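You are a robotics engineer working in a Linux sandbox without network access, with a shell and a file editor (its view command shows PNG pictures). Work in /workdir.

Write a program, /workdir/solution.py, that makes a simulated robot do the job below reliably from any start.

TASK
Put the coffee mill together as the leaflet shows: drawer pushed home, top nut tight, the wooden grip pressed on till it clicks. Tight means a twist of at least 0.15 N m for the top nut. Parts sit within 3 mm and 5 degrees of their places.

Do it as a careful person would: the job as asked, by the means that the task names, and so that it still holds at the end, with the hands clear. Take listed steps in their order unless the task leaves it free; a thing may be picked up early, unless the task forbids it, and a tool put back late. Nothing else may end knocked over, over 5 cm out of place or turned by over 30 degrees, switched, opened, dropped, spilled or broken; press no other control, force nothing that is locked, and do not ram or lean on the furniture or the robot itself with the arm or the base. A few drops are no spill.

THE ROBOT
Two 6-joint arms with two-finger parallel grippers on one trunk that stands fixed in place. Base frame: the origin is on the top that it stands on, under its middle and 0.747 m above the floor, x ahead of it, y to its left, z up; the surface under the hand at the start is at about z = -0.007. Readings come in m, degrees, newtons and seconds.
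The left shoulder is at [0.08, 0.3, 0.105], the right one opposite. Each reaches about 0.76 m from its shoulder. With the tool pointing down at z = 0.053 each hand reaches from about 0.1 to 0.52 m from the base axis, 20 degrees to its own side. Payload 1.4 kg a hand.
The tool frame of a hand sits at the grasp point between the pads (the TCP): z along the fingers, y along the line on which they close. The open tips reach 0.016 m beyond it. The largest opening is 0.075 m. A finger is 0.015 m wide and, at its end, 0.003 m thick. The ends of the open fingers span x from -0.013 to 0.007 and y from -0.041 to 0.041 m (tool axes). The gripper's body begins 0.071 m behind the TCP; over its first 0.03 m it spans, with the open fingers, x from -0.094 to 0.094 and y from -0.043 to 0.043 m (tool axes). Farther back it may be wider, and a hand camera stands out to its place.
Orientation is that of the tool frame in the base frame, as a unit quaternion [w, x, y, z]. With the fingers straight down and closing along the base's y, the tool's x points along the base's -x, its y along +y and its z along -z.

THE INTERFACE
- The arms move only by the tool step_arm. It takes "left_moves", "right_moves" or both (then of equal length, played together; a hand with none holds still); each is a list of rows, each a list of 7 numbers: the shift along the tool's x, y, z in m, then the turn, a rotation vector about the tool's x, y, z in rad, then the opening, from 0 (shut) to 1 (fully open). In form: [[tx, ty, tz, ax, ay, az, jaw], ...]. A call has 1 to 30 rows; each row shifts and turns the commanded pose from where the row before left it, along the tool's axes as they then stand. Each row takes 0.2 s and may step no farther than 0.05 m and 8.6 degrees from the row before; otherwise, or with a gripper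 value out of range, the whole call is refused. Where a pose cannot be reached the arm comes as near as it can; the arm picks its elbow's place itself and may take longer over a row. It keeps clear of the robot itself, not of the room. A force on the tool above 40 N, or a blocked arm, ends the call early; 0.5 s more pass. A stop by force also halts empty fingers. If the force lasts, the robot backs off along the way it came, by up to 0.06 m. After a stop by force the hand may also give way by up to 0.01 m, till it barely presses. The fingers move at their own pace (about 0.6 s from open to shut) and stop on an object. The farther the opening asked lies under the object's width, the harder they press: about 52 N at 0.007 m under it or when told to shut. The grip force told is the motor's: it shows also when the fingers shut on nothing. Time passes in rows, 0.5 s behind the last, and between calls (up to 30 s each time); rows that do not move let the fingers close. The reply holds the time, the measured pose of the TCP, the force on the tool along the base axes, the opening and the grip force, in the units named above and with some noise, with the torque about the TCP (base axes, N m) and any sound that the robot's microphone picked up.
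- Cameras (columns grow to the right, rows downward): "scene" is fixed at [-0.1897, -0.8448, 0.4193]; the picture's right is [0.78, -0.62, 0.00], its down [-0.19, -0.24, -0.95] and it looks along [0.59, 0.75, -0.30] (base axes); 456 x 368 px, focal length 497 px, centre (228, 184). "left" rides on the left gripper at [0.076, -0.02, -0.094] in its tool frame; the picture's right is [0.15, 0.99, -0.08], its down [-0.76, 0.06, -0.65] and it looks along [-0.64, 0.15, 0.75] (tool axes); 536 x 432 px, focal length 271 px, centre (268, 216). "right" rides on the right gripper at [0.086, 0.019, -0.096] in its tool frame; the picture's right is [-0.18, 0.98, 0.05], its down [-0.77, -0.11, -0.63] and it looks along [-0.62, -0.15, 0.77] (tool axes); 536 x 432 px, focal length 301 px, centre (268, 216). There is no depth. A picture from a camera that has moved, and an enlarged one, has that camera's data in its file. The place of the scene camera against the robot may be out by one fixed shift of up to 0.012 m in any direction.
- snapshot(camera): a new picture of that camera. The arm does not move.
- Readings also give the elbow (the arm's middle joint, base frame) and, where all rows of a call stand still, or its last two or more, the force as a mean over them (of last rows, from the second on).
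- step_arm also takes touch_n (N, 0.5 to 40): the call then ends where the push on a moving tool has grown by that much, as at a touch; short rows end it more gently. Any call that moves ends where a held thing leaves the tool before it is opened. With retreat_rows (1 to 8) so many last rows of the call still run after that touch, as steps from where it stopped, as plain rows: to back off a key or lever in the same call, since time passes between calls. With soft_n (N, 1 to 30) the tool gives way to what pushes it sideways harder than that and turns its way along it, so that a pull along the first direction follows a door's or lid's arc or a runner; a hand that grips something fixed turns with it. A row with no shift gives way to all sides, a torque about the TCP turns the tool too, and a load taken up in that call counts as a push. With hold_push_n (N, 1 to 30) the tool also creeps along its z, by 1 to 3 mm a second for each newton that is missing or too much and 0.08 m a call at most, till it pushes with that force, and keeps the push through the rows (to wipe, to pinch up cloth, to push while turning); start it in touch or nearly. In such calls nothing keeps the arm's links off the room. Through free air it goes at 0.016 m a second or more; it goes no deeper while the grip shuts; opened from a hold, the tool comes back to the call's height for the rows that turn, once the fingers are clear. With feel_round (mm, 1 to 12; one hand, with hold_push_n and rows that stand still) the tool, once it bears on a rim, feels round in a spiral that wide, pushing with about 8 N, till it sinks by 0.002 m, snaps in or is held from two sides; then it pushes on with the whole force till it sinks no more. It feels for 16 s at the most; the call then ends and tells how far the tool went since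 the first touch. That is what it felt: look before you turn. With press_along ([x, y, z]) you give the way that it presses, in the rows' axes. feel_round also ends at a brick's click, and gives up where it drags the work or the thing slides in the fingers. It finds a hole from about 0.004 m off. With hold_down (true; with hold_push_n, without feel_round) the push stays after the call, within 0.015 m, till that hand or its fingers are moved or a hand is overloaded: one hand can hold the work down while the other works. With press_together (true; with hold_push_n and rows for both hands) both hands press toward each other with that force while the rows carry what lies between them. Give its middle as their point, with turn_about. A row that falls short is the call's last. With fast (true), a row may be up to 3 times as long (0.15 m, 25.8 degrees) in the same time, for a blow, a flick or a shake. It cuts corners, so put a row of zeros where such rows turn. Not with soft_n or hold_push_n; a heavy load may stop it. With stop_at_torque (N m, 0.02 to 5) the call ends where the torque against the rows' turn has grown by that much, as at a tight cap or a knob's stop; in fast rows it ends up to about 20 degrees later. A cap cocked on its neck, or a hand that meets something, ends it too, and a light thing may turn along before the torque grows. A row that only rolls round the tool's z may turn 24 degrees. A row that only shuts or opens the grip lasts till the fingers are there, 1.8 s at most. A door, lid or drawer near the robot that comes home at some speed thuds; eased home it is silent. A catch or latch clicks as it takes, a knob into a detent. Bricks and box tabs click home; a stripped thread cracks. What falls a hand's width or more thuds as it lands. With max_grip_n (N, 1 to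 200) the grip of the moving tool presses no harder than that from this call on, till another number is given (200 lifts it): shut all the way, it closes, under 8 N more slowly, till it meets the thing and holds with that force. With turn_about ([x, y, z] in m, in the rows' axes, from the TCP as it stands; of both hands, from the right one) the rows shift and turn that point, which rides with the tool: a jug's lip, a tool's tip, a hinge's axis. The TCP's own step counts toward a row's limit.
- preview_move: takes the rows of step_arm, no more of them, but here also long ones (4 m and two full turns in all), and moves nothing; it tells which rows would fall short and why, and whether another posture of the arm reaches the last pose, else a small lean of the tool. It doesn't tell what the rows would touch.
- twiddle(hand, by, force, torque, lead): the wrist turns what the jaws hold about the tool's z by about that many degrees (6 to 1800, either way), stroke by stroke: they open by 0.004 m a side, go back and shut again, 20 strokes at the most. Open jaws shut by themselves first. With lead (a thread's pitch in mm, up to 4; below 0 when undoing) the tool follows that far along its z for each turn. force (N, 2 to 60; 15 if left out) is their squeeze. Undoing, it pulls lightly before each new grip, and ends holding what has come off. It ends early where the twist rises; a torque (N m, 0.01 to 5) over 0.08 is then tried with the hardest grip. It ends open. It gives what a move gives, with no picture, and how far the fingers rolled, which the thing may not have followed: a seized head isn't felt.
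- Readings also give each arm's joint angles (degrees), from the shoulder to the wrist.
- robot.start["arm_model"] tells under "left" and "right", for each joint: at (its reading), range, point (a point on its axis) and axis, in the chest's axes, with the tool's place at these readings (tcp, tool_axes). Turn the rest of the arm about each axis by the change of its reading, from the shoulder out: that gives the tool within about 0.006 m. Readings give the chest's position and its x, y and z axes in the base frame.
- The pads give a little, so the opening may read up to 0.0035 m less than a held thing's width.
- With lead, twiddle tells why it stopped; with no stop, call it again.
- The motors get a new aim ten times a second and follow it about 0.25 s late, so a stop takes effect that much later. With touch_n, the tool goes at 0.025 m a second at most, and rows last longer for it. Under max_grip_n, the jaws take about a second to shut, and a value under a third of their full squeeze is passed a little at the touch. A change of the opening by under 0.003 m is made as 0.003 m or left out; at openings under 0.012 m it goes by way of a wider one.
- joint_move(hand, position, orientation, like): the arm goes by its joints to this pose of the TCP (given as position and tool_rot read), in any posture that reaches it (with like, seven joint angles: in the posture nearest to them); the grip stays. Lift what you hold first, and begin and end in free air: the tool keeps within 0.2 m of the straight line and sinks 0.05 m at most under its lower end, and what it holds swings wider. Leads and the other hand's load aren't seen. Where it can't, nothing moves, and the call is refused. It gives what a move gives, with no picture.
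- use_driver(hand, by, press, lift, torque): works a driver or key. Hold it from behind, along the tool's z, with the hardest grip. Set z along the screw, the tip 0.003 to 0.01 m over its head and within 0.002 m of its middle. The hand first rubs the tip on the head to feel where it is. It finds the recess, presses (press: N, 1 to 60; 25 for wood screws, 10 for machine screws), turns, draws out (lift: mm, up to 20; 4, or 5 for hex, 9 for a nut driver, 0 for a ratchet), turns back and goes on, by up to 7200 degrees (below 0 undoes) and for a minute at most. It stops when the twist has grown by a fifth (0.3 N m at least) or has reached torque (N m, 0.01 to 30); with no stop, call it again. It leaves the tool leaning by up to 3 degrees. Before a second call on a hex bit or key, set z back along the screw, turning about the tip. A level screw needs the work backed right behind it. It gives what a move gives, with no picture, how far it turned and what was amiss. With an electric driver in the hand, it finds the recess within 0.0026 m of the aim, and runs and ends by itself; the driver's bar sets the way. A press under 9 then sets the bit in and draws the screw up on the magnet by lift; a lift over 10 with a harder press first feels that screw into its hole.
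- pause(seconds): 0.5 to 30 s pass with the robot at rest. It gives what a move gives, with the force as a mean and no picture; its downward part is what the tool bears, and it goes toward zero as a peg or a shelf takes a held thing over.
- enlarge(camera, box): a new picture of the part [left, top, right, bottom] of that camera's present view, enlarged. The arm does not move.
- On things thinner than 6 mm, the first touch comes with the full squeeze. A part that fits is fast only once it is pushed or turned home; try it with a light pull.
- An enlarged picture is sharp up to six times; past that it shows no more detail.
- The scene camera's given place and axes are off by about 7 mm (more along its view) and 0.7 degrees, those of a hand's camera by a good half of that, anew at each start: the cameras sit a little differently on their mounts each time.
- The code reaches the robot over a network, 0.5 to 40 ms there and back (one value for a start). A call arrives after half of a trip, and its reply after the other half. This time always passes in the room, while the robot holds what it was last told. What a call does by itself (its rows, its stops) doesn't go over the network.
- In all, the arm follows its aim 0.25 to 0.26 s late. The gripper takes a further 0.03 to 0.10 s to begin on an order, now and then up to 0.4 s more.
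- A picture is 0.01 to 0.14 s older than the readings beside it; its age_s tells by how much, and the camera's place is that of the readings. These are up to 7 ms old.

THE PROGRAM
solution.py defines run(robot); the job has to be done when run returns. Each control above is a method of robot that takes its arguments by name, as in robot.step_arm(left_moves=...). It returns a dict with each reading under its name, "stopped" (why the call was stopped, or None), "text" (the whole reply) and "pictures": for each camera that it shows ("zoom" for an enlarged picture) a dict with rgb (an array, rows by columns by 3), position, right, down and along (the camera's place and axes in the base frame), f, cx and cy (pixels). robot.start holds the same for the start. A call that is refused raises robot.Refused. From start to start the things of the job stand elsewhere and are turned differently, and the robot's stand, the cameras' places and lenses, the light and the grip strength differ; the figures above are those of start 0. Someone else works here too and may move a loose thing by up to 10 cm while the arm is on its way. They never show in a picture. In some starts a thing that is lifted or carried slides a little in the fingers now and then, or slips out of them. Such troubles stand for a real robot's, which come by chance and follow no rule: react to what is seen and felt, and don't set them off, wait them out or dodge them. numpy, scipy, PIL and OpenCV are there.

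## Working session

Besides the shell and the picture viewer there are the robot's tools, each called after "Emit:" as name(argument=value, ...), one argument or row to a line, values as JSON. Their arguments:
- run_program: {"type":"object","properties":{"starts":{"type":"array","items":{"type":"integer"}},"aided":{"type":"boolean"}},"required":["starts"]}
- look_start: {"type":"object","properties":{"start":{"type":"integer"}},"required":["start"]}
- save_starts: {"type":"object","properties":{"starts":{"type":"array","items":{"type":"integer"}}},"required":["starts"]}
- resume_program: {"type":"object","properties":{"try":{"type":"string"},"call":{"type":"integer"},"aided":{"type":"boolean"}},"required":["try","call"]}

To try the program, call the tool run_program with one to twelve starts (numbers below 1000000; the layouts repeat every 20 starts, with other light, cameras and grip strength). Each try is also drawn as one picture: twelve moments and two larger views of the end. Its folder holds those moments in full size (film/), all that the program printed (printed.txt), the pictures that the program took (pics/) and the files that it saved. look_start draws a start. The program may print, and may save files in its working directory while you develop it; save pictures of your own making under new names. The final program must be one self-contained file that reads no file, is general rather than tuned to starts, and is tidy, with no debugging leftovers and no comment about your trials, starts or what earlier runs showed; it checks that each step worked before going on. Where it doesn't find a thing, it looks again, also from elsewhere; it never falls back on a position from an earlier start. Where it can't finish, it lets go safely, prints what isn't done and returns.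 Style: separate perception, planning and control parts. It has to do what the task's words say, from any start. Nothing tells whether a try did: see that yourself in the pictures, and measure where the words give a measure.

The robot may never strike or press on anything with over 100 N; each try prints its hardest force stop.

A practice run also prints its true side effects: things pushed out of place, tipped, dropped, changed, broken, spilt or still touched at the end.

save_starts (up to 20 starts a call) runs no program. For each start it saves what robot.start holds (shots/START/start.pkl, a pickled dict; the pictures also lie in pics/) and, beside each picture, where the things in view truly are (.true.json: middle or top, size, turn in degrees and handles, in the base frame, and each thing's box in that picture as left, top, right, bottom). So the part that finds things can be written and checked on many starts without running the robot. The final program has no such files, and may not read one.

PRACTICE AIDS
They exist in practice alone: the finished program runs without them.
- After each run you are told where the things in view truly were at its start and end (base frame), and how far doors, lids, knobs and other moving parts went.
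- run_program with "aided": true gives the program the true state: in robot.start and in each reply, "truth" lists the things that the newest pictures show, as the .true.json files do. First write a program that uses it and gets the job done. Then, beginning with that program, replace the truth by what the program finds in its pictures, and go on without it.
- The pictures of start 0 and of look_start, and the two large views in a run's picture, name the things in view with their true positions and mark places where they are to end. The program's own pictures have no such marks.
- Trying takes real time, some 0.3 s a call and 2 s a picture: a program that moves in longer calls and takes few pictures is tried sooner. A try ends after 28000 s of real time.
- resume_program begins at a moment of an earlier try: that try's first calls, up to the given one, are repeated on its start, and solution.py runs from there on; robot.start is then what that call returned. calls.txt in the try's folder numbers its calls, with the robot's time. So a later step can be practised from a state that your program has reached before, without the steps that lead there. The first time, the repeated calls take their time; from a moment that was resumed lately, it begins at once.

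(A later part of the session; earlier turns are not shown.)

View /workdir/tmp/m.png

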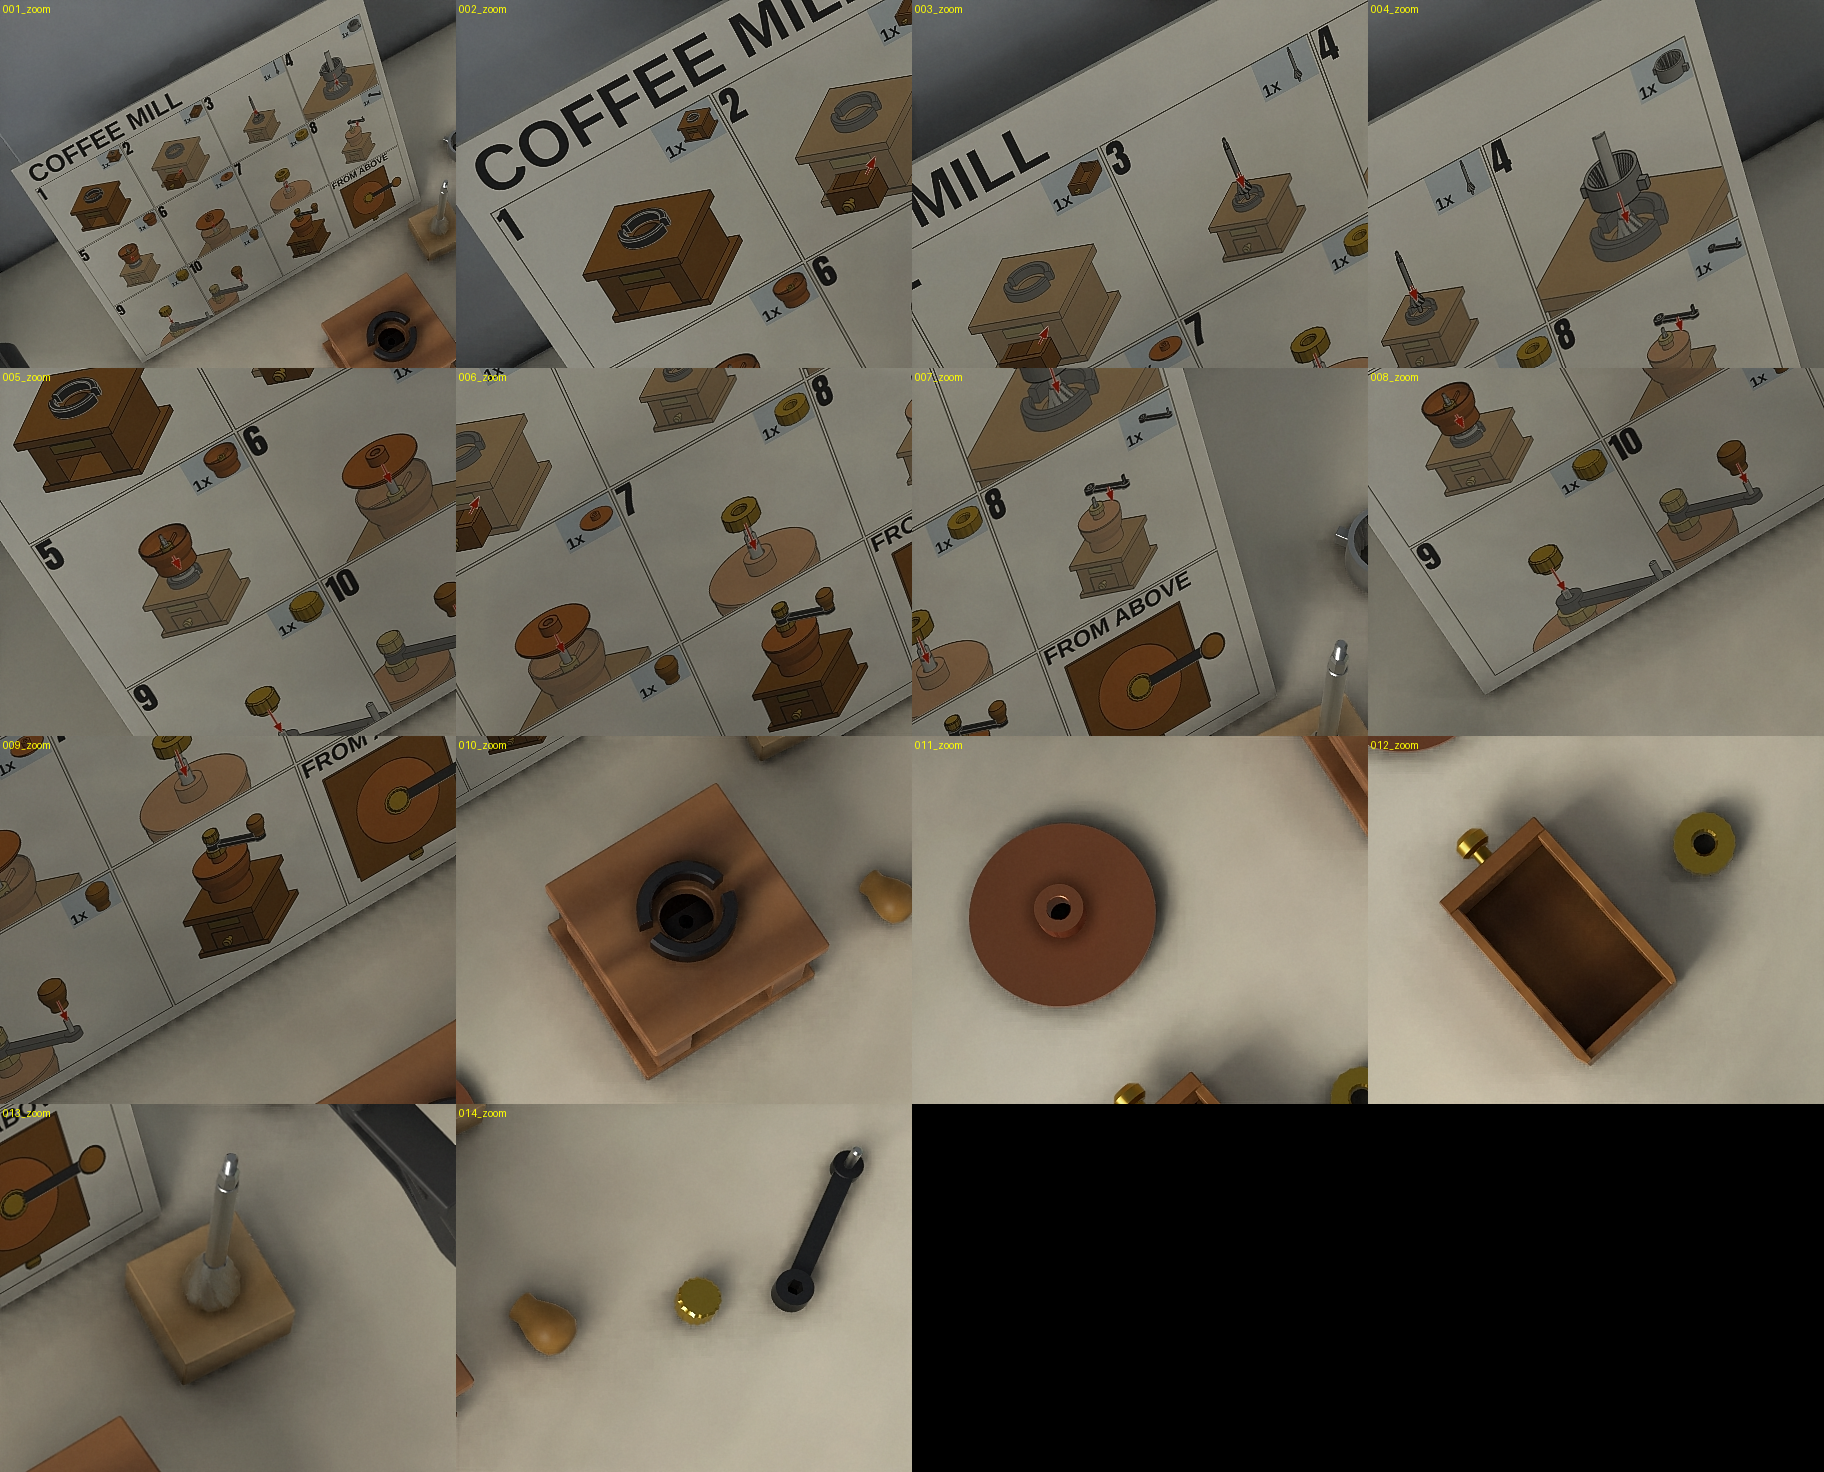

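View /workdir/runs/003_start2/film.png

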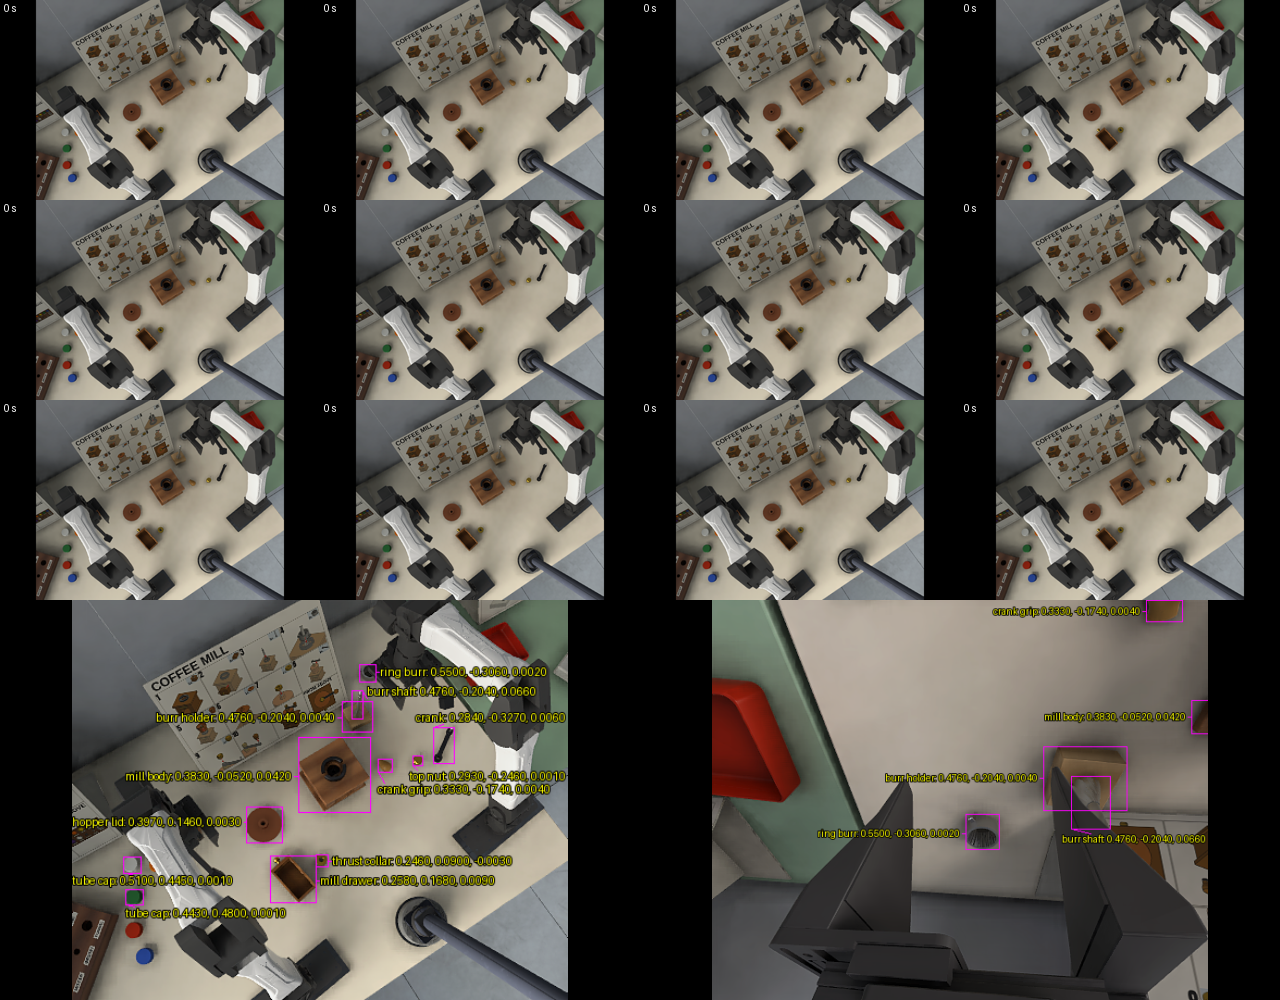

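View /workdir/tmp/scenes1.png

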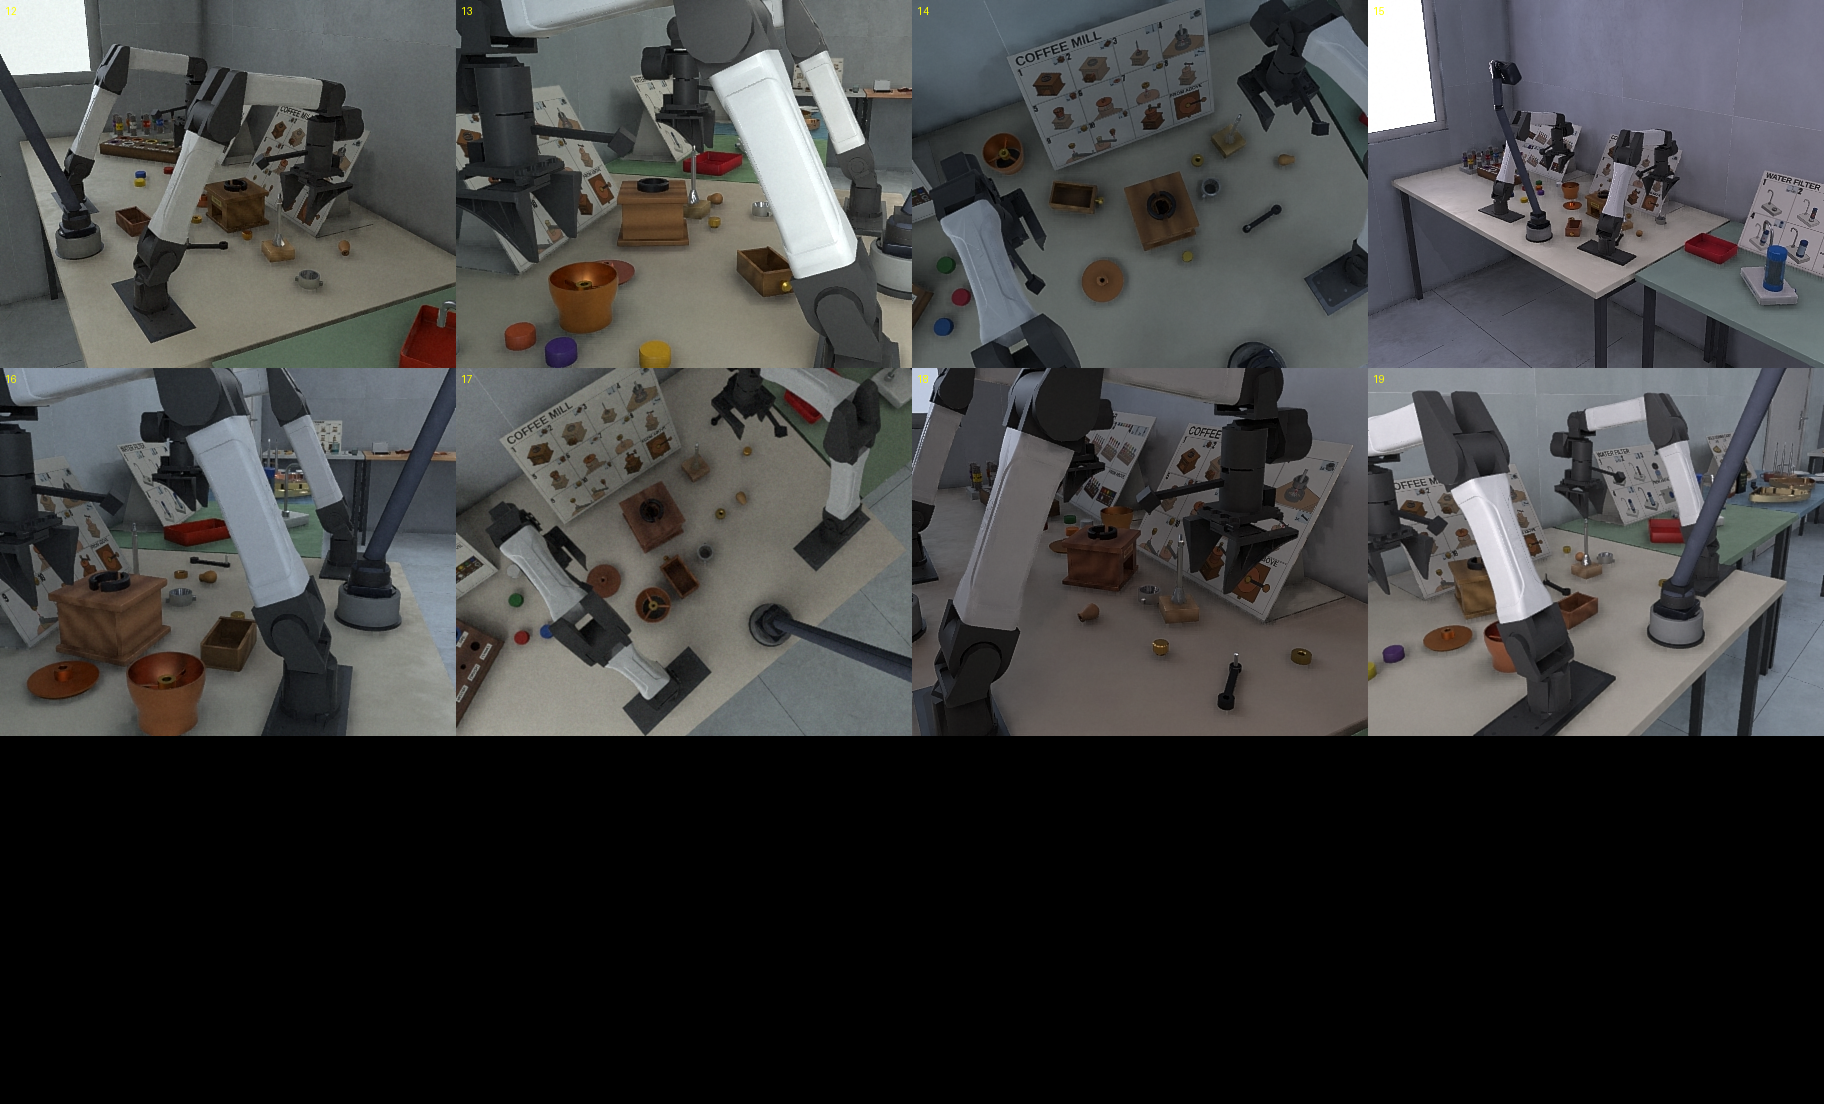

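```bash
cd /workdir; cat > solution.py <<'E'
import numpy as np, json, time, os, sys
from scipy.spatial.transform import Rotation as Rot
def run(robot):
    print(os.getcwd(), os.cpu_count(), sys.version)
    def go(rows,tag,**k):
        t=time.time()
        r=robot.step_arm(right_moves=rows,**k)
        print(tag,'%.2f'%(time.time()-t),r['t'],r['right_position'],r['right_tool_rot'],r['right_joint angles'],r['right_ft_force'],r['stopped'],list(r.get('pictures',{})))
        return r
    z=[0,0,0,0,0,0,1]
    r=go([z],'still'); print(r['text']); print(r.keys())
    for i in range(3): go([z],'still')
    go([[0.02,0,0,0,0,0,1]]*3,'x-60')
    for i in range(2): go([z],'still')
    for i in range(10): go([[0,0.001,0,0,0,0,1]],'y+1')
    for i in range(10): go([[0,-0.001,0,0,0,0,1]],'y-1')
    for i in range(10): go([[-0.001,0,0,0,0,0,1]],'x+1')
    for i in range(10): go([[0.001,0,0,0,0,0,1]],'x-1')
    for i in range(10): go([[0,0,-0.002,0,0,0,1]],'z+2')
    for i in range(10): go([[0,0,0.002,0,0,0,1]],'z-2')
    r=go([[0,0,-0.02,0,0,0,1]]*6,'z+120'); print(r['text'])
    r=go([[0,0,0.02,0,0,0,1]]*1,'z-20'); print(r['text'])
    t=time.time(); r=robot.snapshot(camera='right'); print(time.time()-t, r['text'], r.keys())
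    t=time.time(); r=robot.enlarge(camera='right',box=[200,100,400,260]); print(time.time()-t, r['text'], {k:v for k,v in r['pictures']['zoom'].items() if k!='rgb'},r['pictures']['zoom']['rgb'].shape)
    r=robot.preview_move(right_moves=[[0,0,-0.1,0,0,0,1]]); print(r['text'])
    r=robot.pause(seconds=1); print(r['text'])
    open('hello.txt','w').write('x')
E
```

```text
(no output)
```

Emit:
run_program(
  starts=[2],
)

```text
start 2: the program ran to its end; ended at 51 s after 73 calls; force stops 0; side effects: none; picture: runs/004_start2/film.png
truly, at the start (base frame, m): mill body middle [0.383, -0.052, 0.042], turned -95.0 degrees; mill drawer middle [0.258, 0.168, 0.009], turned 95.0 degrees; burr shaft middle [0.476, -0.204, 0.066], turned 147.0 degrees; ring burr middle [0.55, -0.306, 0.002], turned 27.0 degrees; copper hopper middle [0.493, 0.301, 0.022], turned -176.0 degrees; hopper lid middle [0.397, 0.146, 0.003], turned -41.0 degrees; thrust collar middle [0.246, 0.09, -0.003], turned 84.0 degrees; crank middle [0.284, -0.327, 0.006], turned -64.0 degrees; top nut middle [0.293, -0.246, 0.001], turned -157.0 degrees; crank grip middle [0.333, -0.174, 0.004], turned -64.0 degrees; tube cap middle [0.401, 0.367, 0.001], turned -77.0 degrees; burr holder middle [0.476, -0.204, 0.004], turned -100.0 degrees; tube cap middle [0.471, 0.397, 0.001], turned -96.0 degrees; tube cap middle [0.285, 0.416, 0.001], turned -58.0 degrees; tube cap middle [0.51, 0.445, 0.001], turned -71.0 degrees; tube cap middle [0.443, 0.48, 0.001], turned -129.0 degrees
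truly, at the end (base frame, m): mill body middle [0.383, -0.052, 0.042], turned -95.0 degrees; mill drawer middle [0.258, 0.168, 0.009], turned 95.0 degrees; burr shaft middle [0.476, -0.204, 0.066], turned 147.0 degrees; ring burr middle [0.55, -0.306, 0.002], turned 27.0 degrees; copper hopper middle [0.493, 0.301, 0.022], turned -176.0 degrees; hopper lid middle [0.397, 0.146, 0.003], turned -41.0 degrees; thrust collar middle [0.246, 0.09, -0.003], turned 84.0 degrees; crank middle [0.284, -0.327, 0.006], turned -64.0 degrees; top nut middle [0.293, -0.246, 0.001], turned -157.0 degrees; crank grip middle [0.333, -0.174, 0.004], turned -64.0 degrees; tube cap middle [0.401, 0.367, 0.001], turned -77.0 degrees; tube cap middle [0.471, 0.397, 0.001], turned -96.0 degrees; tube cap middle [0.285, 0.416, 0.001], turned -58.0 degrees; tube cap middle [0.51, 0.445, 0.001], turned -71.0 degrees; burr holder middle [0.476, -0.204, 0.004], turned -100.0 degrees; tube cap middle [0.443, 0.48, 0.001], turned -129.0 degrees
allow a turn about the tool's z of: [120.0, -120.0]
chest position: [0.0001, -0.0, 0.1049]
chest axes: [[1.0, 0.0, 0.0], [0.0, 1.0, 0.0], [0.0, 0.0, 1.0]]
z-20 0.36 49.4 [0.3356, -0.2927, 0.154] [-0.016, 0.006, 1.0, 0.006] [0.8, 12.4, 0.0, 84.5, 84.9, 89.3, 1.6] [3.6, 1.0, 2.0] None []
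t: 49.4
left_position: [0.3978, 0.2931, 0.1167]
left_tool_rot: [-0.001, -0.001, 1.0, -0.007]
left_ft_force: [0.1, -0.2, -0.1]
left_wrist_torque: [-0.01, 0.02, -0.01]
left_grip_width: 0.075
left_gripper_force: 0.1
left_joint angles: [0.7, 24.7, 0.0, 76.3, 79.1, 89.2, 0.9]
left_elbow: [0.1901, 0.2979, 0.3451]
right_position: [0.3356, -0.2927, 0.154]
right_tool_rot: [-0.016, 0.006, 1.0, 0.006]
right_ft_force: [3.6, 1.0, 2.0]
right_wrist_torque: [0.01, 0.07, -0.06]
right_grip_width: 0.075
right_gripper_force: 0.0
right_joint angles: [0.8, 12.4, 0.0, 84.5, 84.9, 89.3, 1.6]
right_elbow: [0.137, -0.2991, 0.3631]
right joints allow a turn about the tool's z of: [120.0, -120.0]
chest position: [0.0001, -0.0, 0.1049]
chest axes: [[1.0, 0.0, 0.0], [0.0, 1.0, 0.0], [0.0, 0.0, 1.0]]
0.32732391357421875 taken dict_keys(['stopped', 'text', 'taken', 'pictures'])
0.2679250240325928 2.68 times; it has an f, cx and cy of its own {'position': array([ 0.2545, -0.2769,  0.2539]), 'right': array([ 0.1799,  0.9784, -0.1017]), 'down': array([ 0.7687, -0.0752,  0.6352]), 'along': array([ 0.6137, -0.1924, -0.7656]), 'f': 743.8, 'cx': 182.2, 'cy': 312.5, 'age_s': 0.043} (432, 536, 3)
right hand would fall short: row 1 (row 1: joint 4 at its end (1 is at the shoulder); short by 0.08 m and 0.0 degrees; no clear posture reaches the last pose from here; it does with the tool turned by [21.0, -21.0, 0.0] degrees about the base axes)
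t: 50.9
left_position: [0.3978, 0.2931, 0.1167]
left_tool_rot: [-0.001, -0.001, 1.0, -0.007]
left_ft_force: [0.0, 0.1, 0.1]
left_mean force: [-0.02, -0.18, -0.16]
left_wrist_torque: [0.01, 0.0, -0.01]
left_grip_width: 0.075
left_gripper_force: 0.2
left_joint angles: [0.7, 24.7, 0.0, 76.3, 79.1, 89.2, 0.9]
left_elbow: [0.1901, 0.2979, 0.3451]
right_position: [0.3391, -0.2926, 0.1522]
right_tool_rot: [-0.009, 0.006, 1.0, 0.006]
right_ft_force: [3.7, 0.6, 2.3]
right_mean force: [3.54, 1.1, 2.52]
right_wrist_torque: [-0.04, 0.05, -0.08]
right_grip_width: 0.075
right_gripper_force: 0.0
right_joint angles: [0.8, 12.4, 0.0, 84.8, 83.8, 89.3, 1.5]
right_elbow: [0.137, -0.2991, 0.3631]
chest position: [0.0001, -0.0, 0.1049]
chest axes: [[1.0, 0.0, 0.0], [0.0, 1.0, 0.0], [0.0, 0.0, 1.0]]
```

```bash
cd /workdir; d=$(ls -d runs/* | tail -1); cat $d/printed.txt; ls $d $d/pics
```

```text
/workdir/runs/004_start2 2 3.13.15 (main, Aug  5 2026, 12:25:43) [GCC 15.3.0]
still 0.35 0.8 [0.3975, -0.2941, 0.1242] [-0.007, 0.004, 1.0, 0.006] [0.5, 25.4, 0.0, 73.7, 81.6, 89.3, 0.9] [-0.4, 0.0, 0.3] None []
t: 0.8
left_position: [0.3978, 0.2931, 0.1167]
left_tool_rot: [-0.001, -0.001, 1.0, -0.007]
left_ft_force: [-0.3, 0.7, -0.4]
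left_mean force: [0.25, 0.02, -0.02]
left_wrist_torque: [-0.02, -0.02, -0.02]
left_grip_width: 0.075
left_gripper_force: 0.1
left_joint angles: [0.7, 24.7, 0.0, 76.3, 79.1, 89.2, 0.9]
left_elbow: [0.1901, 0.2979, 0.3451]
right_position: [0.3975, -0.2941, 0.1242]
right_tool_rot: [-0.007, 0.004, 1.0, 0.006]
right_ft_force: [-0.4, 0.0, 0.3]
right_mean force: [-0.21, 0.15, 0.04]
right_wrist_torque: [-0.03, 0.02, -0.03]
right_grip_width: 0.075
right_gripper_force: 0.0
right_joint angles: [0.5, 25.4, 0.0, 73.7, 81.6, 89.3, 0.9]
right_elbow: [0.1929, -0.2989, 0.3441]
right joints allow a turn about the tool's z of: [120.0, -120.0]
chest position: [0.0001, -0.0, 0.1049]
chest axes: [[1.0, 0.0, 0.0], [0.0, 1.0, 0.0], [0.0, 0.0, 1.0]]
dict_keys(['stopped', 'text', 't', 'left_position', 'left_tool_rot', 'left_ft_force', 'left_mean force', 'left_wrist_torque', 'left_grip_width', 'left_gripper_force', 'left_joint angles', 'left_elbow', 'right_position', 'right_tool_rot', 'right_ft_force', 'right_mean force', 'right_wrist_torque', 'right_grip_width', 'right_gripper_force', 'right_joint angles', 'right_elbow', "right joints allow a turn about the tool's z of", 'chest position', 'chest axes', 'pictures'])
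still 0.33 1.4 [0.3975, -0.2941, 0.1242] [-0.007, 0.004, 1.0, 0.006] [0.5, 25.4, 0.0, 73.7, 81.6, 89.3, 0.9] [-0.9, -0.8, -0.5] None []
still 0.31 2.1 [0.3975, -0.2941, 0.1242] [-0.007, 0.004, 1.0, 0.006] [0.5, 25.4, 0.0, 73.7, 81.6, 89.3, 0.9] [-1.0, -0.7, -0.4] None []
still 0.32 2.9 [0.3975, -0.2941, 0.1242] [-0.007, 0.004, 1.0, 0.006] [0.5, 25.4, 0.0, 73.7, 81.6, 89.3, 0.9] [-0.3, -0.4, -0.1] None []
x-60 0.52 4.0 [0.337, -0.295, 0.1254] [-0.018, 0.003, 1.0, 0.006] [0.5, 12.6, 0.0, 90.9, 78.6, 89.3, 0.8] [3.7, 0.1, 1.8] None []
still 0.31 4.7 [0.3387, -0.2944, 0.1237] [-0.014, 0.003, 1.0, 0.006] [0.5, 12.5, 0.0, 91.4, 77.8, 89.3, 0.9] [5.2, -1.3, 2.6] None []
still 0.32 5.4 [0.3386, -0.2945, 0.1237] [-0.014, 0.003, 1.0, 0.006] [0.5, 12.5, 0.0, 91.4, 77.8, 89.3, 0.8] [5.4, -0.2, 2.6] None []
y+1 0.39 6.1 [0.3386, -0.2941, 0.1237] [-0.014, 0.003, 1.0, 0.006] [0.6, 12.5, 0.0, 91.4, 77.8, 89.3, 0.9] [5.1, 0.0, 0.9] None []
y+1 0.32 6.8 [0.3383, -0.2938, 0.1236] [-0.014, 0.002, 1.0, 0.006] [0.7, 12.5, 0.0, 91.4, 77.8, 89.2, 0.9] [6.1, 0.2, 1.8] None []
y+1 0.31 7.5 [0.3383, -0.2937, 0.1236] [-0.014, 0.002, 1.0, 0.006] [0.7, 12.5, 0.0, 91.4, 77.8, 89.2, 0.9] [4.6, -0.9, 2.2] None []
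y+1 0.32 8.2 [0.3383, -0.293, 0.1235] [-0.015, 0.001, 1.0, 0.006] [0.9, 12.5, 0.0, 91.4, 77.8, 89.2, 0.9] [5.1, -1.3, 1.5] None []
y+1 0.32 8.9 [0.3384, -0.2913, 0.1231] [-0.015, 0.0, 1.0, 0.006] [1.1, 12.5, 0.0, 91.5, 77.7, 89.2, 1.2] [6.4, -0.5, 1.1] None []
y+1 0.34 9.6 [0.3382, -0.2905, 0.1228] [-0.015, 0.001, 1.0, 0.006] [1.3, 12.5, 0.0, 91.5, 77.7, 89.2, 1.3] [5.7, -1.5, 2.1] None []
y+1 0.32 10.3 [0.3381, -0.2896, 0.1231] [-0.015, 0.001, 1.0, 0.006] [1.5, 12.5, 0.0, 91.5, 77.7, 89.2, 1.5] [4.7, -1.0, 0.8] None []
y+1 0.32 11.0 [0.3381, -0.2886, 0.123] [-0.015, 0.001, 1.0, 0.006] [1.6, 12.5, 0.0, 91.5, 77.7, 89.2, 1.7] [5.1, -0.1, 1.7] None []
y+1 0.42 11.7 [0.338, -0.2874, 0.123] [-0.015, 0.001, 1.0, 0.006] [1.8, 12.5, 0.0, 91.5, 77.7, 89.2, 1.9] [4.9, -0.9, 1.9] None []
y+1 0.35 12.4 [0.3381, -0.2859, 0.123] [-0.015, 0.001, 1.0, 0.006] [2.1, 12.5, 0.0, 91.5, 77.7, 89.2, 2.2] [3.7, -1.0, 1.5] None []
y-1 0.32 13.1 [0.3381, -0.2859, 0.123] [-0.015, 0.001, 1.0, 0.006] [2.1, 12.5, 0.0, 91.5, 77.7, 89.2, 2.2] [3.3, -0.8, 1.1] None []
y-1 0.33 13.8 [0.3381, -0.2863, 0.123] [-0.015, 0.002, 1.0, 0.006] [2.0, 12.5, 0.0, 91.5, 77.7, 89.2, 2.2] [4.4, -0.1, 0.7] None []
y-1 0.34 14.5 [0.3379, -0.2864, 0.123] [-0.015, 0.002, 1.0, 0.006] [2.0, 12.5, 0.0, 91.5, 77.7, 89.2, 2.2] [3.8, -1.1, 0.3] None []
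y-1 0.32 15.2 [0.338, -0.2872, 0.123] [-0.015, 0.003, 1.0, 0.006] [1.8, 12.5, 0.0, 91.5, 77.7, 89.2, 2.1] [3.6, -0.2, 1.7] None []
y-1 0.32 15.9 [0.338, -0.2875, 0.123] [-0.015, 0.003, 1.0, 0.006] [1.8, 12.5, 0.0, 91.5, 77.7, 89.2, 2.1] [4.8, 0.8, 1.0] None []
y-1 0.33 16.6 [0.338, -0.2876, 0.123] [-0.015, 0.003, 1.0, 0.006] [1.8, 12.5, 0.0, 91.5, 77.7, 89.2, 2.1] [4.3, 0.6, 2.4] None []
y-1 0.39 17.3 [0.3383, -0.2893, 0.1229] [-0.015, 0.005, 1.0, 0.006] [1.5, 12.5, 0.0, 91.5, 77.7, 89.2, 2.1] [4.4, 2.7, 1.2] None []
y-1 0.35 18.0 [0.3382, -0.2901, 0.1231] [-0.015, 0.007, 1.0, 0.006] [1.2, 12.5, 0.0, 91.5, 77.7, 89.2, 2.0] [3.6, 1.0, 1.4] None []
y-1 0.32 18.7 [0.3382, -0.2904, 0.1231] [-0.015, 0.007, 1.0, 0.006] [1.2, 12.5, 0.0, 91.5, 77.7, 89.2, 2.0] [5.6, 1.3, 1.9] None []
y-1 0.33 19.4 [0.3383, -0.2918, 0.1229] [-0.015, 0.007, 1.0, 0.006] [1.0, 12.5, 0.0, 91.5, 77.7, 89.3, 1.7] [4.4, 0.9, 1.6] None []
x+1 0.32 20.1 [0.3383, -0.2919, 0.1228] [-0.015, 0.006, 1.0, 0.006] [0.9, 12.5, 0.0, 91.5, 77.7, 89.3, 1.7] [2.1, 0.0, 0.2] None []
x+1 0.31 20.8 [0.3383, -0.2923, 0.1228] [-0.015, 0.007, 1.0, 0.006] [0.9, 12.5, 0.0, 91.5, 77.7, 89.3, 1.6] [1.7, -0.2, -0.2] None []
x+1 0.32 21.5 [0.3383, -0.2925, 0.1228] [-0.015, 0.006, 1.0, 0.007] [0.9, 12.5, 0.0, 91.5, 77.7, 89.3, 1.6] [0.4, 1.1, 0.2] None []
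x+1 0.30 22.2 [0.3383, -0.2925, 0.1227] [-0.015, 0.006, 1.0, 0.007] [0.9, 12.5, 0.0, 91.5, 77.7, 89.3, 1.6] [-1.4, 1.2, -1.2] None []
x+1 0.40 22.9 [0.3382, -0.2924, 0.1227] [-0.015, 0.006, 1.0, 0.007] [0.9, 12.5, 0.0, 91.5, 77.7, 89.3, 1.6] [-3.2, 0.3, -1.8] None []
x+1 0.30 23.6 [0.3382, -0.2925, 0.1226] [-0.015, 0.006, 1.0, 0.007] [0.9, 12.5, 0.0, 91.5, 77.7, 89.3, 1.6] [-4.8, 0.7, -3.7] None []
x+1 0.32 24.4 [0.3387, -0.2924, 0.123] [-0.014, 0.006, 1.0, 0.007] [0.9, 12.5, 0.0, 91.4, 77.7, 89.3, 1.6] [-3.9, 0.7, -2.8] None []
x+1 0.33 25.1 [0.3391, -0.2925, 0.1234] [-0.014, 0.006, 1.0, 0.007] [0.9, 12.5, 0.0, 91.3, 77.7, 89.3, 1.6] [-5.2, 0.6, -3.4] None []
x+1 0.32 25.8 [0.3413, -0.2925, 0.1254] [-0.009, 0.006, 1.0, 0.006] [0.9, 12.6, 0.0, 90.7, 77.7, 89.3, 1.6] [-4.9, 1.7, -3.3] None []
x+1 0.32 26.5 [0.3427, -0.2923, 0.1256] [-0.008, 0.006, 1.0, 0.006] [0.9, 12.7, 0.0, 90.5, 77.7, 89.3, 1.6] [-5.7, 1.0, -2.1] None []
x-1 0.33 27.2 [0.3427, -0.2923, 0.1256] [-0.008, 0.006, 1.0, 0.006] [0.9, 12.7, 0.0, 90.5, 77.7, 89.3, 1.6] [-4.8, -0.1, -2.6] None []
x-1 0.32 27.9 [0.3427, -0.2923, 0.1256] [-0.008, 0.006, 1.0, 0.006] [0.9, 12.7, 0.0, 90.5, 77.7, 89.3, 1.6] [-5.5, 0.6, -2.6] None []
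x-1 0.39 28.6 [0.3427, -0.2923, 0.1257] [-0.008, 0.006, 1.0, 0.006] [0.9, 12.7, 0.0, 90.5, 77.7, 89.3, 1.6] [-2.7, 0.1, -1.7] None []
x-1 0.32 29.3 [0.3427, -0.2922, 0.1257] [-0.008, 0.006, 1.0, 0.006] [0.9, 12.7, 0.0, 90.5, 77.7, 89.3, 1.6] [-1.5, 0.7, -0.9] None []
x-1 0.31 30.0 [0.3427, -0.2923, 0.1257] [-0.008, 0.006, 1.0, 0.006] [0.9, 12.7, 0.0, 90.5, 77.7, 89.3, 1.6] [-0.1, 1.0, 0.1] None []
x-1 0.30 30.7 [0.3427, -0.2923, 0.1257] [-0.008, 0.006, 1.0, 0.006] [0.9, 12.7, 0.0, 90.5, 77.7, 89.3, 1.6] [0.5, 0.5, 0.6] None []
x-1 0.33 31.4 [0.3428, -0.2923, 0.1257] [-0.007, 0.006, 1.0, 0.006] [0.9, 12.6, 0.0, 90.5, 77.7, 89.3, 1.6] [3.1, 0.8, 1.7] None []
x-1 0.33 32.1 [0.3422, -0.2923, 0.1252] [-0.009, 0.006, 1.0, 0.006] [0.9, 12.6, 0.0, 90.7, 77.7, 89.3, 1.6] [4.5, 1.2, 2.3] None []
x-1 0.31 32.8 [0.3417, -0.2924, 0.125] [-0.009, 0.006, 1.0, 0.006] [0.9, 12.6, 0.0, 90.7, 77.7, 89.3, 1.6] [4.7, 0.5, 2.8] None []
x-1 0.34 33.5 [0.3395, -0.2923, 0.1233] [-0.013, 0.006, 1.0, 0.006] [0.9, 12.6, 0.0, 91.2, 77.7, 89.3, 1.6] [5.5, 1.1, 1.9] None []
z+2 0.42 34.2 [0.3389, -0.2924, 0.1239] [-0.013, 0.006, 1.0, 0.006] [0.9, 12.5, 0.0, 91.3, 77.7, 89.3, 1.6] [5.0, 0.8, 1.4] None []
z+2 0.31 34.9 [0.3386, -0.2923, 0.124] [-0.013, 0.006, 1.0, 0.006] [0.9, 12.4, 0.0, 91.2, 77.8, 89.3, 1.6] [3.9, 1.3, 0.1] None []
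z+2 0.32 35.6 [0.3381, -0.2925, 0.1246] [-0.014, 0.006, 1.0, 0.006] [0.9, 12.4, 0.0, 91.2, 78.0, 89.3, 1.6] [3.6, 0.7, -1.1] None []
z+2 0.32 36.3 [0.3369, -0.2926, 0.1251] [-0.017, 0.006, 1.0, 0.006] [0.9, 12.3, 0.0, 91.2, 78.3, 89.3, 1.6] [2.1, 1.8, -2.3] None []
z+2 0.31 37.0 [0.3355, -0.2924, 0.1255] [-0.019, 0.006, 1.0, 0.006] [0.9, 12.3, 0.0, 91.2, 78.6, 89.3, 1.6] [-0.5, 0.7, -3.1] None []
z+2 0.32 37.7 [0.3362, -0.2925, 0.1281] [-0.018, 0.006, 1.0, 0.006] [0.8, 12.4, 0.0, 90.6, 79.1, 89.3, 1.6] [-0.5, 0.6, -3.5] None []
z+2 0.33 38.4 [0.3347, -0.2925, 0.129] [-0.021, 0.006, 1.0, 0.006] [0.8, 12.3, 0.0, 90.4, 79.6, 89.3, 1.6] [-0.4, 1.0, -4.0] None []
z+2 0.31 39.1 [0.336, -0.2926, 0.1326] [-0.018, 0.006, 1.0, 0.006] [0.8, 12.4, 0.0, 89.5, 80.2, 89.3, 1.6] [-0.3, 0.6, -3.2] None []
z+2 0.40 39.8 [0.3364, -0.2926, 0.135] [-0.017, 0.006, 1.0, 0.006] [0.8, 12.4, 0.0, 89.0, 80.6, 89.3, 1.6] [-2.3, 0.3, -3.6] None []
z+2 0.32 40.5 [0.3362, -0.2925, 0.1372] [-0.018, 0.006, 1.0, 0.006] [0.9, 12.4, 0.0, 88.4, 81.1, 89.3, 1.6] [-1.8, 0.2, -3.1] None []
z-2 0.31 41.2 [0.3358, -0.2926, 0.1373] [-0.018, 0.006, 1.0, 0.006] [0.8, 12.4, 0.0, 88.5, 81.2, 89.3, 1.6] [-0.6, 0.4, -3.5] None []
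z-2 0.32 41.9 [0.3361, -0.2926, 0.1372] [-0.018, 0.006, 1.0, 0.006] [0.8, 12.4, 0.0, 88.5, 81.1, 89.3, 1.6] [3.0, 0.6, 0.4] None []
z-2 0.33 42.6 [0.3365, -0.2926, 0.1371] [-0.017, 0.006, 1.0, 0.006] [0.8, 12.4, 0.0, 88.5, 81.0, 89.3, 1.6] [3.8, 1.1, 1.3] None []
z-2 0.32 43.3 [0.3383, -0.2926, 0.1368] [-0.013, 0.006, 1.0, 0.006] [0.8, 12.4, 0.0, 88.5, 80.6, 89.3, 1.6] [4.7, 1.2, 1.5] None []
z-2 0.33 44.0 [0.3386, -0.2927, 0.135] [-0.012, 0.006, 1.0, 0.006] [0.8, 12.4, 0.0, 88.8, 80.2, 89.3, 1.6] [5.1, 1.2, 2.1] None []
z-2 0.34 44.8 [0.3383, -0.2924, 0.1326] [-0.013, 0.006, 1.0, 0.006] [0.9, 12.4, 0.0, 89.4, 79.7, 89.3, 1.6] [5.1, 0.3, 2.3] None []
z-2 0.42 45.5 [0.3381, -0.2923, 0.131] [-0.014, 0.006, 1.0, 0.006] [0.9, 12.3, 0.0, 89.8, 79.3, 89.3, 1.6] [5.1, 0.9, 2.8] None []
z-2 0.33 46.1 [0.338, -0.2926, 0.1276] [-0.014, 0.006, 1.0, 0.006] [0.9, 12.3, 0.0, 90.5, 78.7, 89.3, 1.6] [5.4, 0.6, 2.8] None []
z-2 0.35 46.9 [0.3384, -0.2923, 0.1262] [-0.013, 0.006, 1.0, 0.006] [0.9, 12.3, 0.0, 90.9, 78.2, 89.3, 1.6] [5.1, 0.5, 1.7] None []
z-2 0.35 47.6 [0.339, -0.2923, 0.1255] [-0.012, 0.006, 1.0, 0.006] [0.9, 12.4, 0.0, 91.0, 78.0, 89.3, 1.6] [3.9, 0.7, 1.7] None []
z+120 0.53 48.7 [0.339, -0.2926, 0.1673] [-0.004, 0.006, 1.0, 0.006] [0.8, 12.4, 0.0, 81.2, 86.8, 89.3, 1.6] [-4.4, 0.3, -4.2] None []
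t: 48.7
left_position: [0.3978, 0.2931, 0.1167]
left_tool_rot: [-0.001, -0.001, 1.0, -0.007]
left_ft_force: [-0.4, -0.4, -0.5]
left_wrist_torque: [0.0, -0.01, 0.0]
left_grip_width: 0.075
left_gripper_force: 0.0
left_joint angles: [0.7, 24.7, 0.0, 76.3, 79.1, 89.2, 0.9]
left_elbow: [0.1901, 0.2979, 0.3451]
right_position: [0.339, -0.2926, 0.1673]
right_tool_rot: [-0.004, 0.006, 1.0, 0.006]
right_ft_force: [-4.4, 0.3, -4.2]
right_wrist_torque: [0.01, -0.01, -0.06]
right_grip_width: 0.075
right_gripper_force: 0.0
right_joint angles: [0.8, 12.4, 0.0, 81.2, 86.8, 89.3, 1.6]
right_elbow: [0.137, -0.2991, 0.3631]
right hand out of reach, approached as far as the arm can: row 3 (row 3: joint 4 at its end (1 is at the shoulder); short by 0.014 m and 0.0 degrees)
right joints allow a turn about the tool's z of: [120.0, -120.0]
chest position: [0.0001, -0.0, 0.1049]
chest axes: [[1.0, 0.0, 0.0], [0.0, 1.0, 0.0], [0.0, 0.0, 1.0]]
z-20 0.36 49.4 [0.3356, -0.2927, 0.154] [-0.016, 0.006, 1.0, 0.006] [0.8, 12.4, 0.0, 84.5, 84.9, 89.3, 1.6] [3.6, 1.0, 2.0] None []
t: 49.4
left_position: [0.3978, 0.2931, 0.1167]
left_tool_rot: [-0.001, -0.001, 1.0, -0.007]
left_ft_force: [0.1, -0.2, -0.1]
left_wrist_torque: [-0.01, 0.02, -0.01]
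left_grip_width: 0.075
left_gripper_force: 0.1
left_joint angles: [0.7, 24.7, 0.0, 76.3, 79.1, 89.2, 0.9]
left_elbow: [0.1901, 0.2979, 0.3451]
right_position: [0.3356, -0.2927, 0.154]
right_tool_rot: [-0.016, 0.006, 1.0, 0.006]
right_ft_force: [3.6, 1.0, 2.0]
right_wrist_torque: [0.01, 0.07, -0.06]
right_grip_width: 0.075
right_gripper_force: 0.0
right_joint angles: [0.8, 12.4, 0.0, 84.5, 84.9, 89.3, 1.6]
right_elbow: [0.137, -0.2991, 0.3631]
right joints allow a turn about the tool's z of: [120.0, -120.0]
chest position: [0.0001, -0.0, 0.1049]
chest axes: [[1.0, 0.0, 0.0], [0.0, 1.0, 0.0], [0.0, 0.0, 1.0]]
0.32732391357421875 taken dict_keys(['stopped', 'text', 'taken', 'pictures'])
0.2679250240325928 2.68 times; it has an f, cx and cy of its own {'position': array([ 0.2545, -0.2769,  0.2539]), 'right': array([ 0.1799,  0.9784, -0.1017]), 'down': array([ 0.7687, -0.0752,  0.6352]), 'along': array([ 0.6137, -0.1924, -0.7656]), 'f': 743.8, 'cx': 182.2, 'cy': 312.5, 'age_s': 0.043} (432, 536, 3)
right hand would fall short: row 1 (row 1: joint 4 at its end (1 is at the shoulder); short by 0.08 m and 0.0 degrees; no clear posture reaches the last pose from here; it does with the tool turned by [21.0, -21.0, 0.0] degrees about the base axes)
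t: 50.9
left_position: [0.3978, 0.2931, 0.1167]
left_tool_rot: [-0.001, -0.001, 1.0, -0.007]
left_ft_force: [0.0, 0.1, 0.1]
left_mean force: [-0.02, -0.18, -0.16]
left_wrist_torque: [0.01, 0.0, -0.01]
left_grip_width: 0.075
left_gripper_force: 0.2
left_joint angles: [0.7, 24.7, 0.0, 76.3, 79.1, 89.2, 0.9]
left_elbow: [0.1901, 0.2979, 0.3451]
right_position: [0.3391, -0.2926, 0.1522]
right_tool_rot: [-0.009, 0.006, 1.0, 0.006]
right_ft_force: [3.7, 0.6, 2.3]
right_mean force: [3.54, 1.1, 2.52]
right_wrist_torque: [-0.04, 0.05, -0.08]
right_grip_width: 0.075
right_gripper_force: 0.0
right_joint angles: [0.8, 12.4, 0.0, 84.8, 83.8, 89.3, 1.5]
right_elbow: [0.137, -0.2991, 0.3631]
chest position: [0.0001, -0.0, 0.1049]
chest axes: [[1.0, 0.0, 0.0], [0.0, 1.0, 0.0], [0.0, 0.0, 1.0]]
runs/004_start2:
calls.txt
film
film.png
hello.txt
pics
printed.txt
solution.py

runs/004_start2/pics:
000_left.json
000_left.png
000_right.json
000_right.png
000_scene.json
000_scene.png
078_right.json
078_right.png
079_zoom.json
079_zoom.png
```

```bash
cd /workdir; mkdir -p dev; cat > dev/kin.py <<'E'
import numpy as np
from scipy.spatial.transform import Rotation
D=np.pi/180
SIDE={'left':1.0,'right':-1.0}
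def rx(a): c,s=np.cos(a),np.sin(a); return np.array([[1,0,0],[0,c,-s],[0,s,c]])
def ry(a): c,s=np.cos(a),np.sin(a); return np.array([[c,0,s],[0,1,0],[-s,0,c]])
def rz(a): c,s=np.cos(a),np.sin(a); return np.array([[c,-s,0],[s,c,0],[0,0,1]])
def pose(R=None,p=(0,0,0)):
    T=np.eye(4); T[:3,3]=p
    if R is not None: T[:3,:3]=R
    return T
def inv(T): return pose(T[:3,:3].T,-T[:3,:3].T@T[:3,3])
def rotvec(R): return Rotation.from_matrix(R).as_rotvec()
def rot(v): return Rotation.from_rotvec(v).as_matrix()
UP,FORE,BEND,WR,TOOL=0.264,np.hypot(.245,.06),np.arctan2(.06,.245),0.074,np.array([0.044,0,0.1663])
LO=np.array([-148,-88,2,-88,-88,-118])*D; HI=np.array([148,118,175,88,88,118])*D
def fk(h,q):
    B=rz(q[0]); e=lambda a:np.array([np.sin(a),0,np.cos(a)])
    ph=q[1]+q[2]+q[3]
    W=np.array([0.06,0.3*SIDE[h],0.105])+B@(np.array([0.02,0,0])+UP*e(q[1])+FORE*e(q[1]+q[2]-BEND)+WR*e(ph))
    R=B@ry(ph)@rx(q[4])@rz(q[5])
    return pose(R,W+R@TOOL)
def ik(h,T):
    R=T[:3,:3]; W=T[:3,3]-R@TOOL-np.array([0.06,0.3*SIDE[h],0.105])
    a=np.arctan2(W[1],W[0]); M=rz(-a)@R
    ph=np.arctan2(M[0,2],M[2,2])%(2*np.pi); a5=-np.arcsin(np.clip(M[1,2],-1,1)); a6=np.arctan2(M[1,0],M[1,1])
    r=np.hypot(W[0],W[1])-0.02-WR*np.sin(ph); z=W[2]-WR*np.cos(ph)
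    c=(r*r+z*z-UP**2-FORE**2)/(2*UP*FORE)
    if abs(c)>1: return None
    b=np.arccos(c); q2=np.arctan2(r,z)-np.arctan2(FORE*np.sin(b),UP+FORE*c); q3=b+BEND
    return np.array([a,q2,q3,ph-q2-q3,a5,a6])
def ok(q,m=3): return q is not None and np.all(q>LO+m*D) and np.all(q<HI-m*D)
def read_q(h,r):
    j=np.array(r[h+'_joint angles']); s=-SIDE[h]
    return np.array([s*j[0],j[1],j[3],j[4],s*(j[5]-90),s*j[6]])*D
def read_T(h,r):
    w,x,y,z=r[h+'_tool_rot']; return pose(Rotation.from_quat([x,y,z,w]).as_matrix(),r[h+'_position'])
def cam_T(p): return pose(Rotation.from_matrix(np.column_stack([p['right'],p['down'],p['along']])).as_matrix(),p['position'])
def jac(h,q):
    T=fk(h,q); J=np.zeros((6,6))
    for i in range(6):
        d=q.copy(); d[i]+=1e-5; U=fk(h,d); J[:3,i]=(U[:3,3]-T[:3,3])/1e-5; J[3:,i]=rotvec(U[:3,:3]@T[:3,:3].T)/1e-5
    return J
E
cat > dev/ex1.py <<'E'
import pickle,sys
from kin import *
def run(robot):
    log=[('start',{},robot.start)]
    def call(n,**k):
        r=getattr(robot,n)(**k); log.append((n,k,r)); return r
    st=robot.start
    cmd={h:read_T(h,st) for h in SIDE}
    X={h:inv(read_T(h,st))@cam_T(st['pictures'][h]) for h in SIDE}
    def goq(h,q,jaw=1):
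        q0=ik(h,cmd[h]); n=1
        while True:
            s=np.linspace(0,1,n+1); s=s*s*(3-2*s)
            Ts=[fk(h,q0+(q-q0)*u) for u in s]; rows=[]
            for A,B in zip(Ts,Ts[1:]):
                d=inv(A)@B; rows.append([*d[:3,3],*rotvec(d[:3,:3]),jaw])
            a=np.array(rows)
            if np.linalg.norm(a[:,:3],axis=1).max()<0.045 and np.linalg.norm(a[:,3:6],axis=1).max()<8*D: break
            n+=1
        rows+= [[0,0,0,0,0,0,jaw]]*2
        for i in range(0,len(rows),30): r=call('step_arm',**{h+'_moves':[[float(x) for x in w] for w in rows[i:i+30]]})
        cmd[h]=Ts[-1]; return r
    mill=np.array([t for t in st['truth'] if t['name']=='mill body'][0]['centre'])
    rng=np.random.default_rng(1)
    park=lambda h:np.array([SIDE[h]*20,-15,85,75,0,0])*D
    for h in SIDE: goq(h,park(h))
    for h in SIDE:
        qs=[]
        while len(qs)<36:
            q=rng.uniform([-90,-40,20,20,-60,-112],[90,50,140,85,60,112])*D
            T=fk(h,q); C=T@X[h]; m=(inv(C)@[*mill,1])[:3]
            if not(0.18<m[2]<0.4 and abs(m[0]/m[2])<0.45 and -0.45<m[1]/m[2]<-0.2): continue
            if T[2,3]<0.19 or C[2,3]<0.2 or max(T[0,3],C[0,3])>0.43 or min(T[0,3],C[0,3])<0.14 or SIDE[h]*T[1,3]<-0.12: continue
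            qs.append(q)
        cur=park(h)
        while qs:
            i=np.argmin([np.abs(q-cur).max() for q in qs]); cur=qs.pop(i)
            r=goq(h,cur)
            if r['stopped'] or 'reach' in r['text']: print(h,r['stopped'],[l for l in r['text'].split('\n') if 'reach' in l]); cmd[h]=read_T(h,r)
            call('snapshot',camera=h)
        goq(h,park(h))
    pickle.dump(log,open('log.pkl','wb'))
E
cat > solution.py <<'E'
import sys; sys.path.insert(0,'/workdir/dev')
from ex1 import run
E
```

```text
(no output)
```

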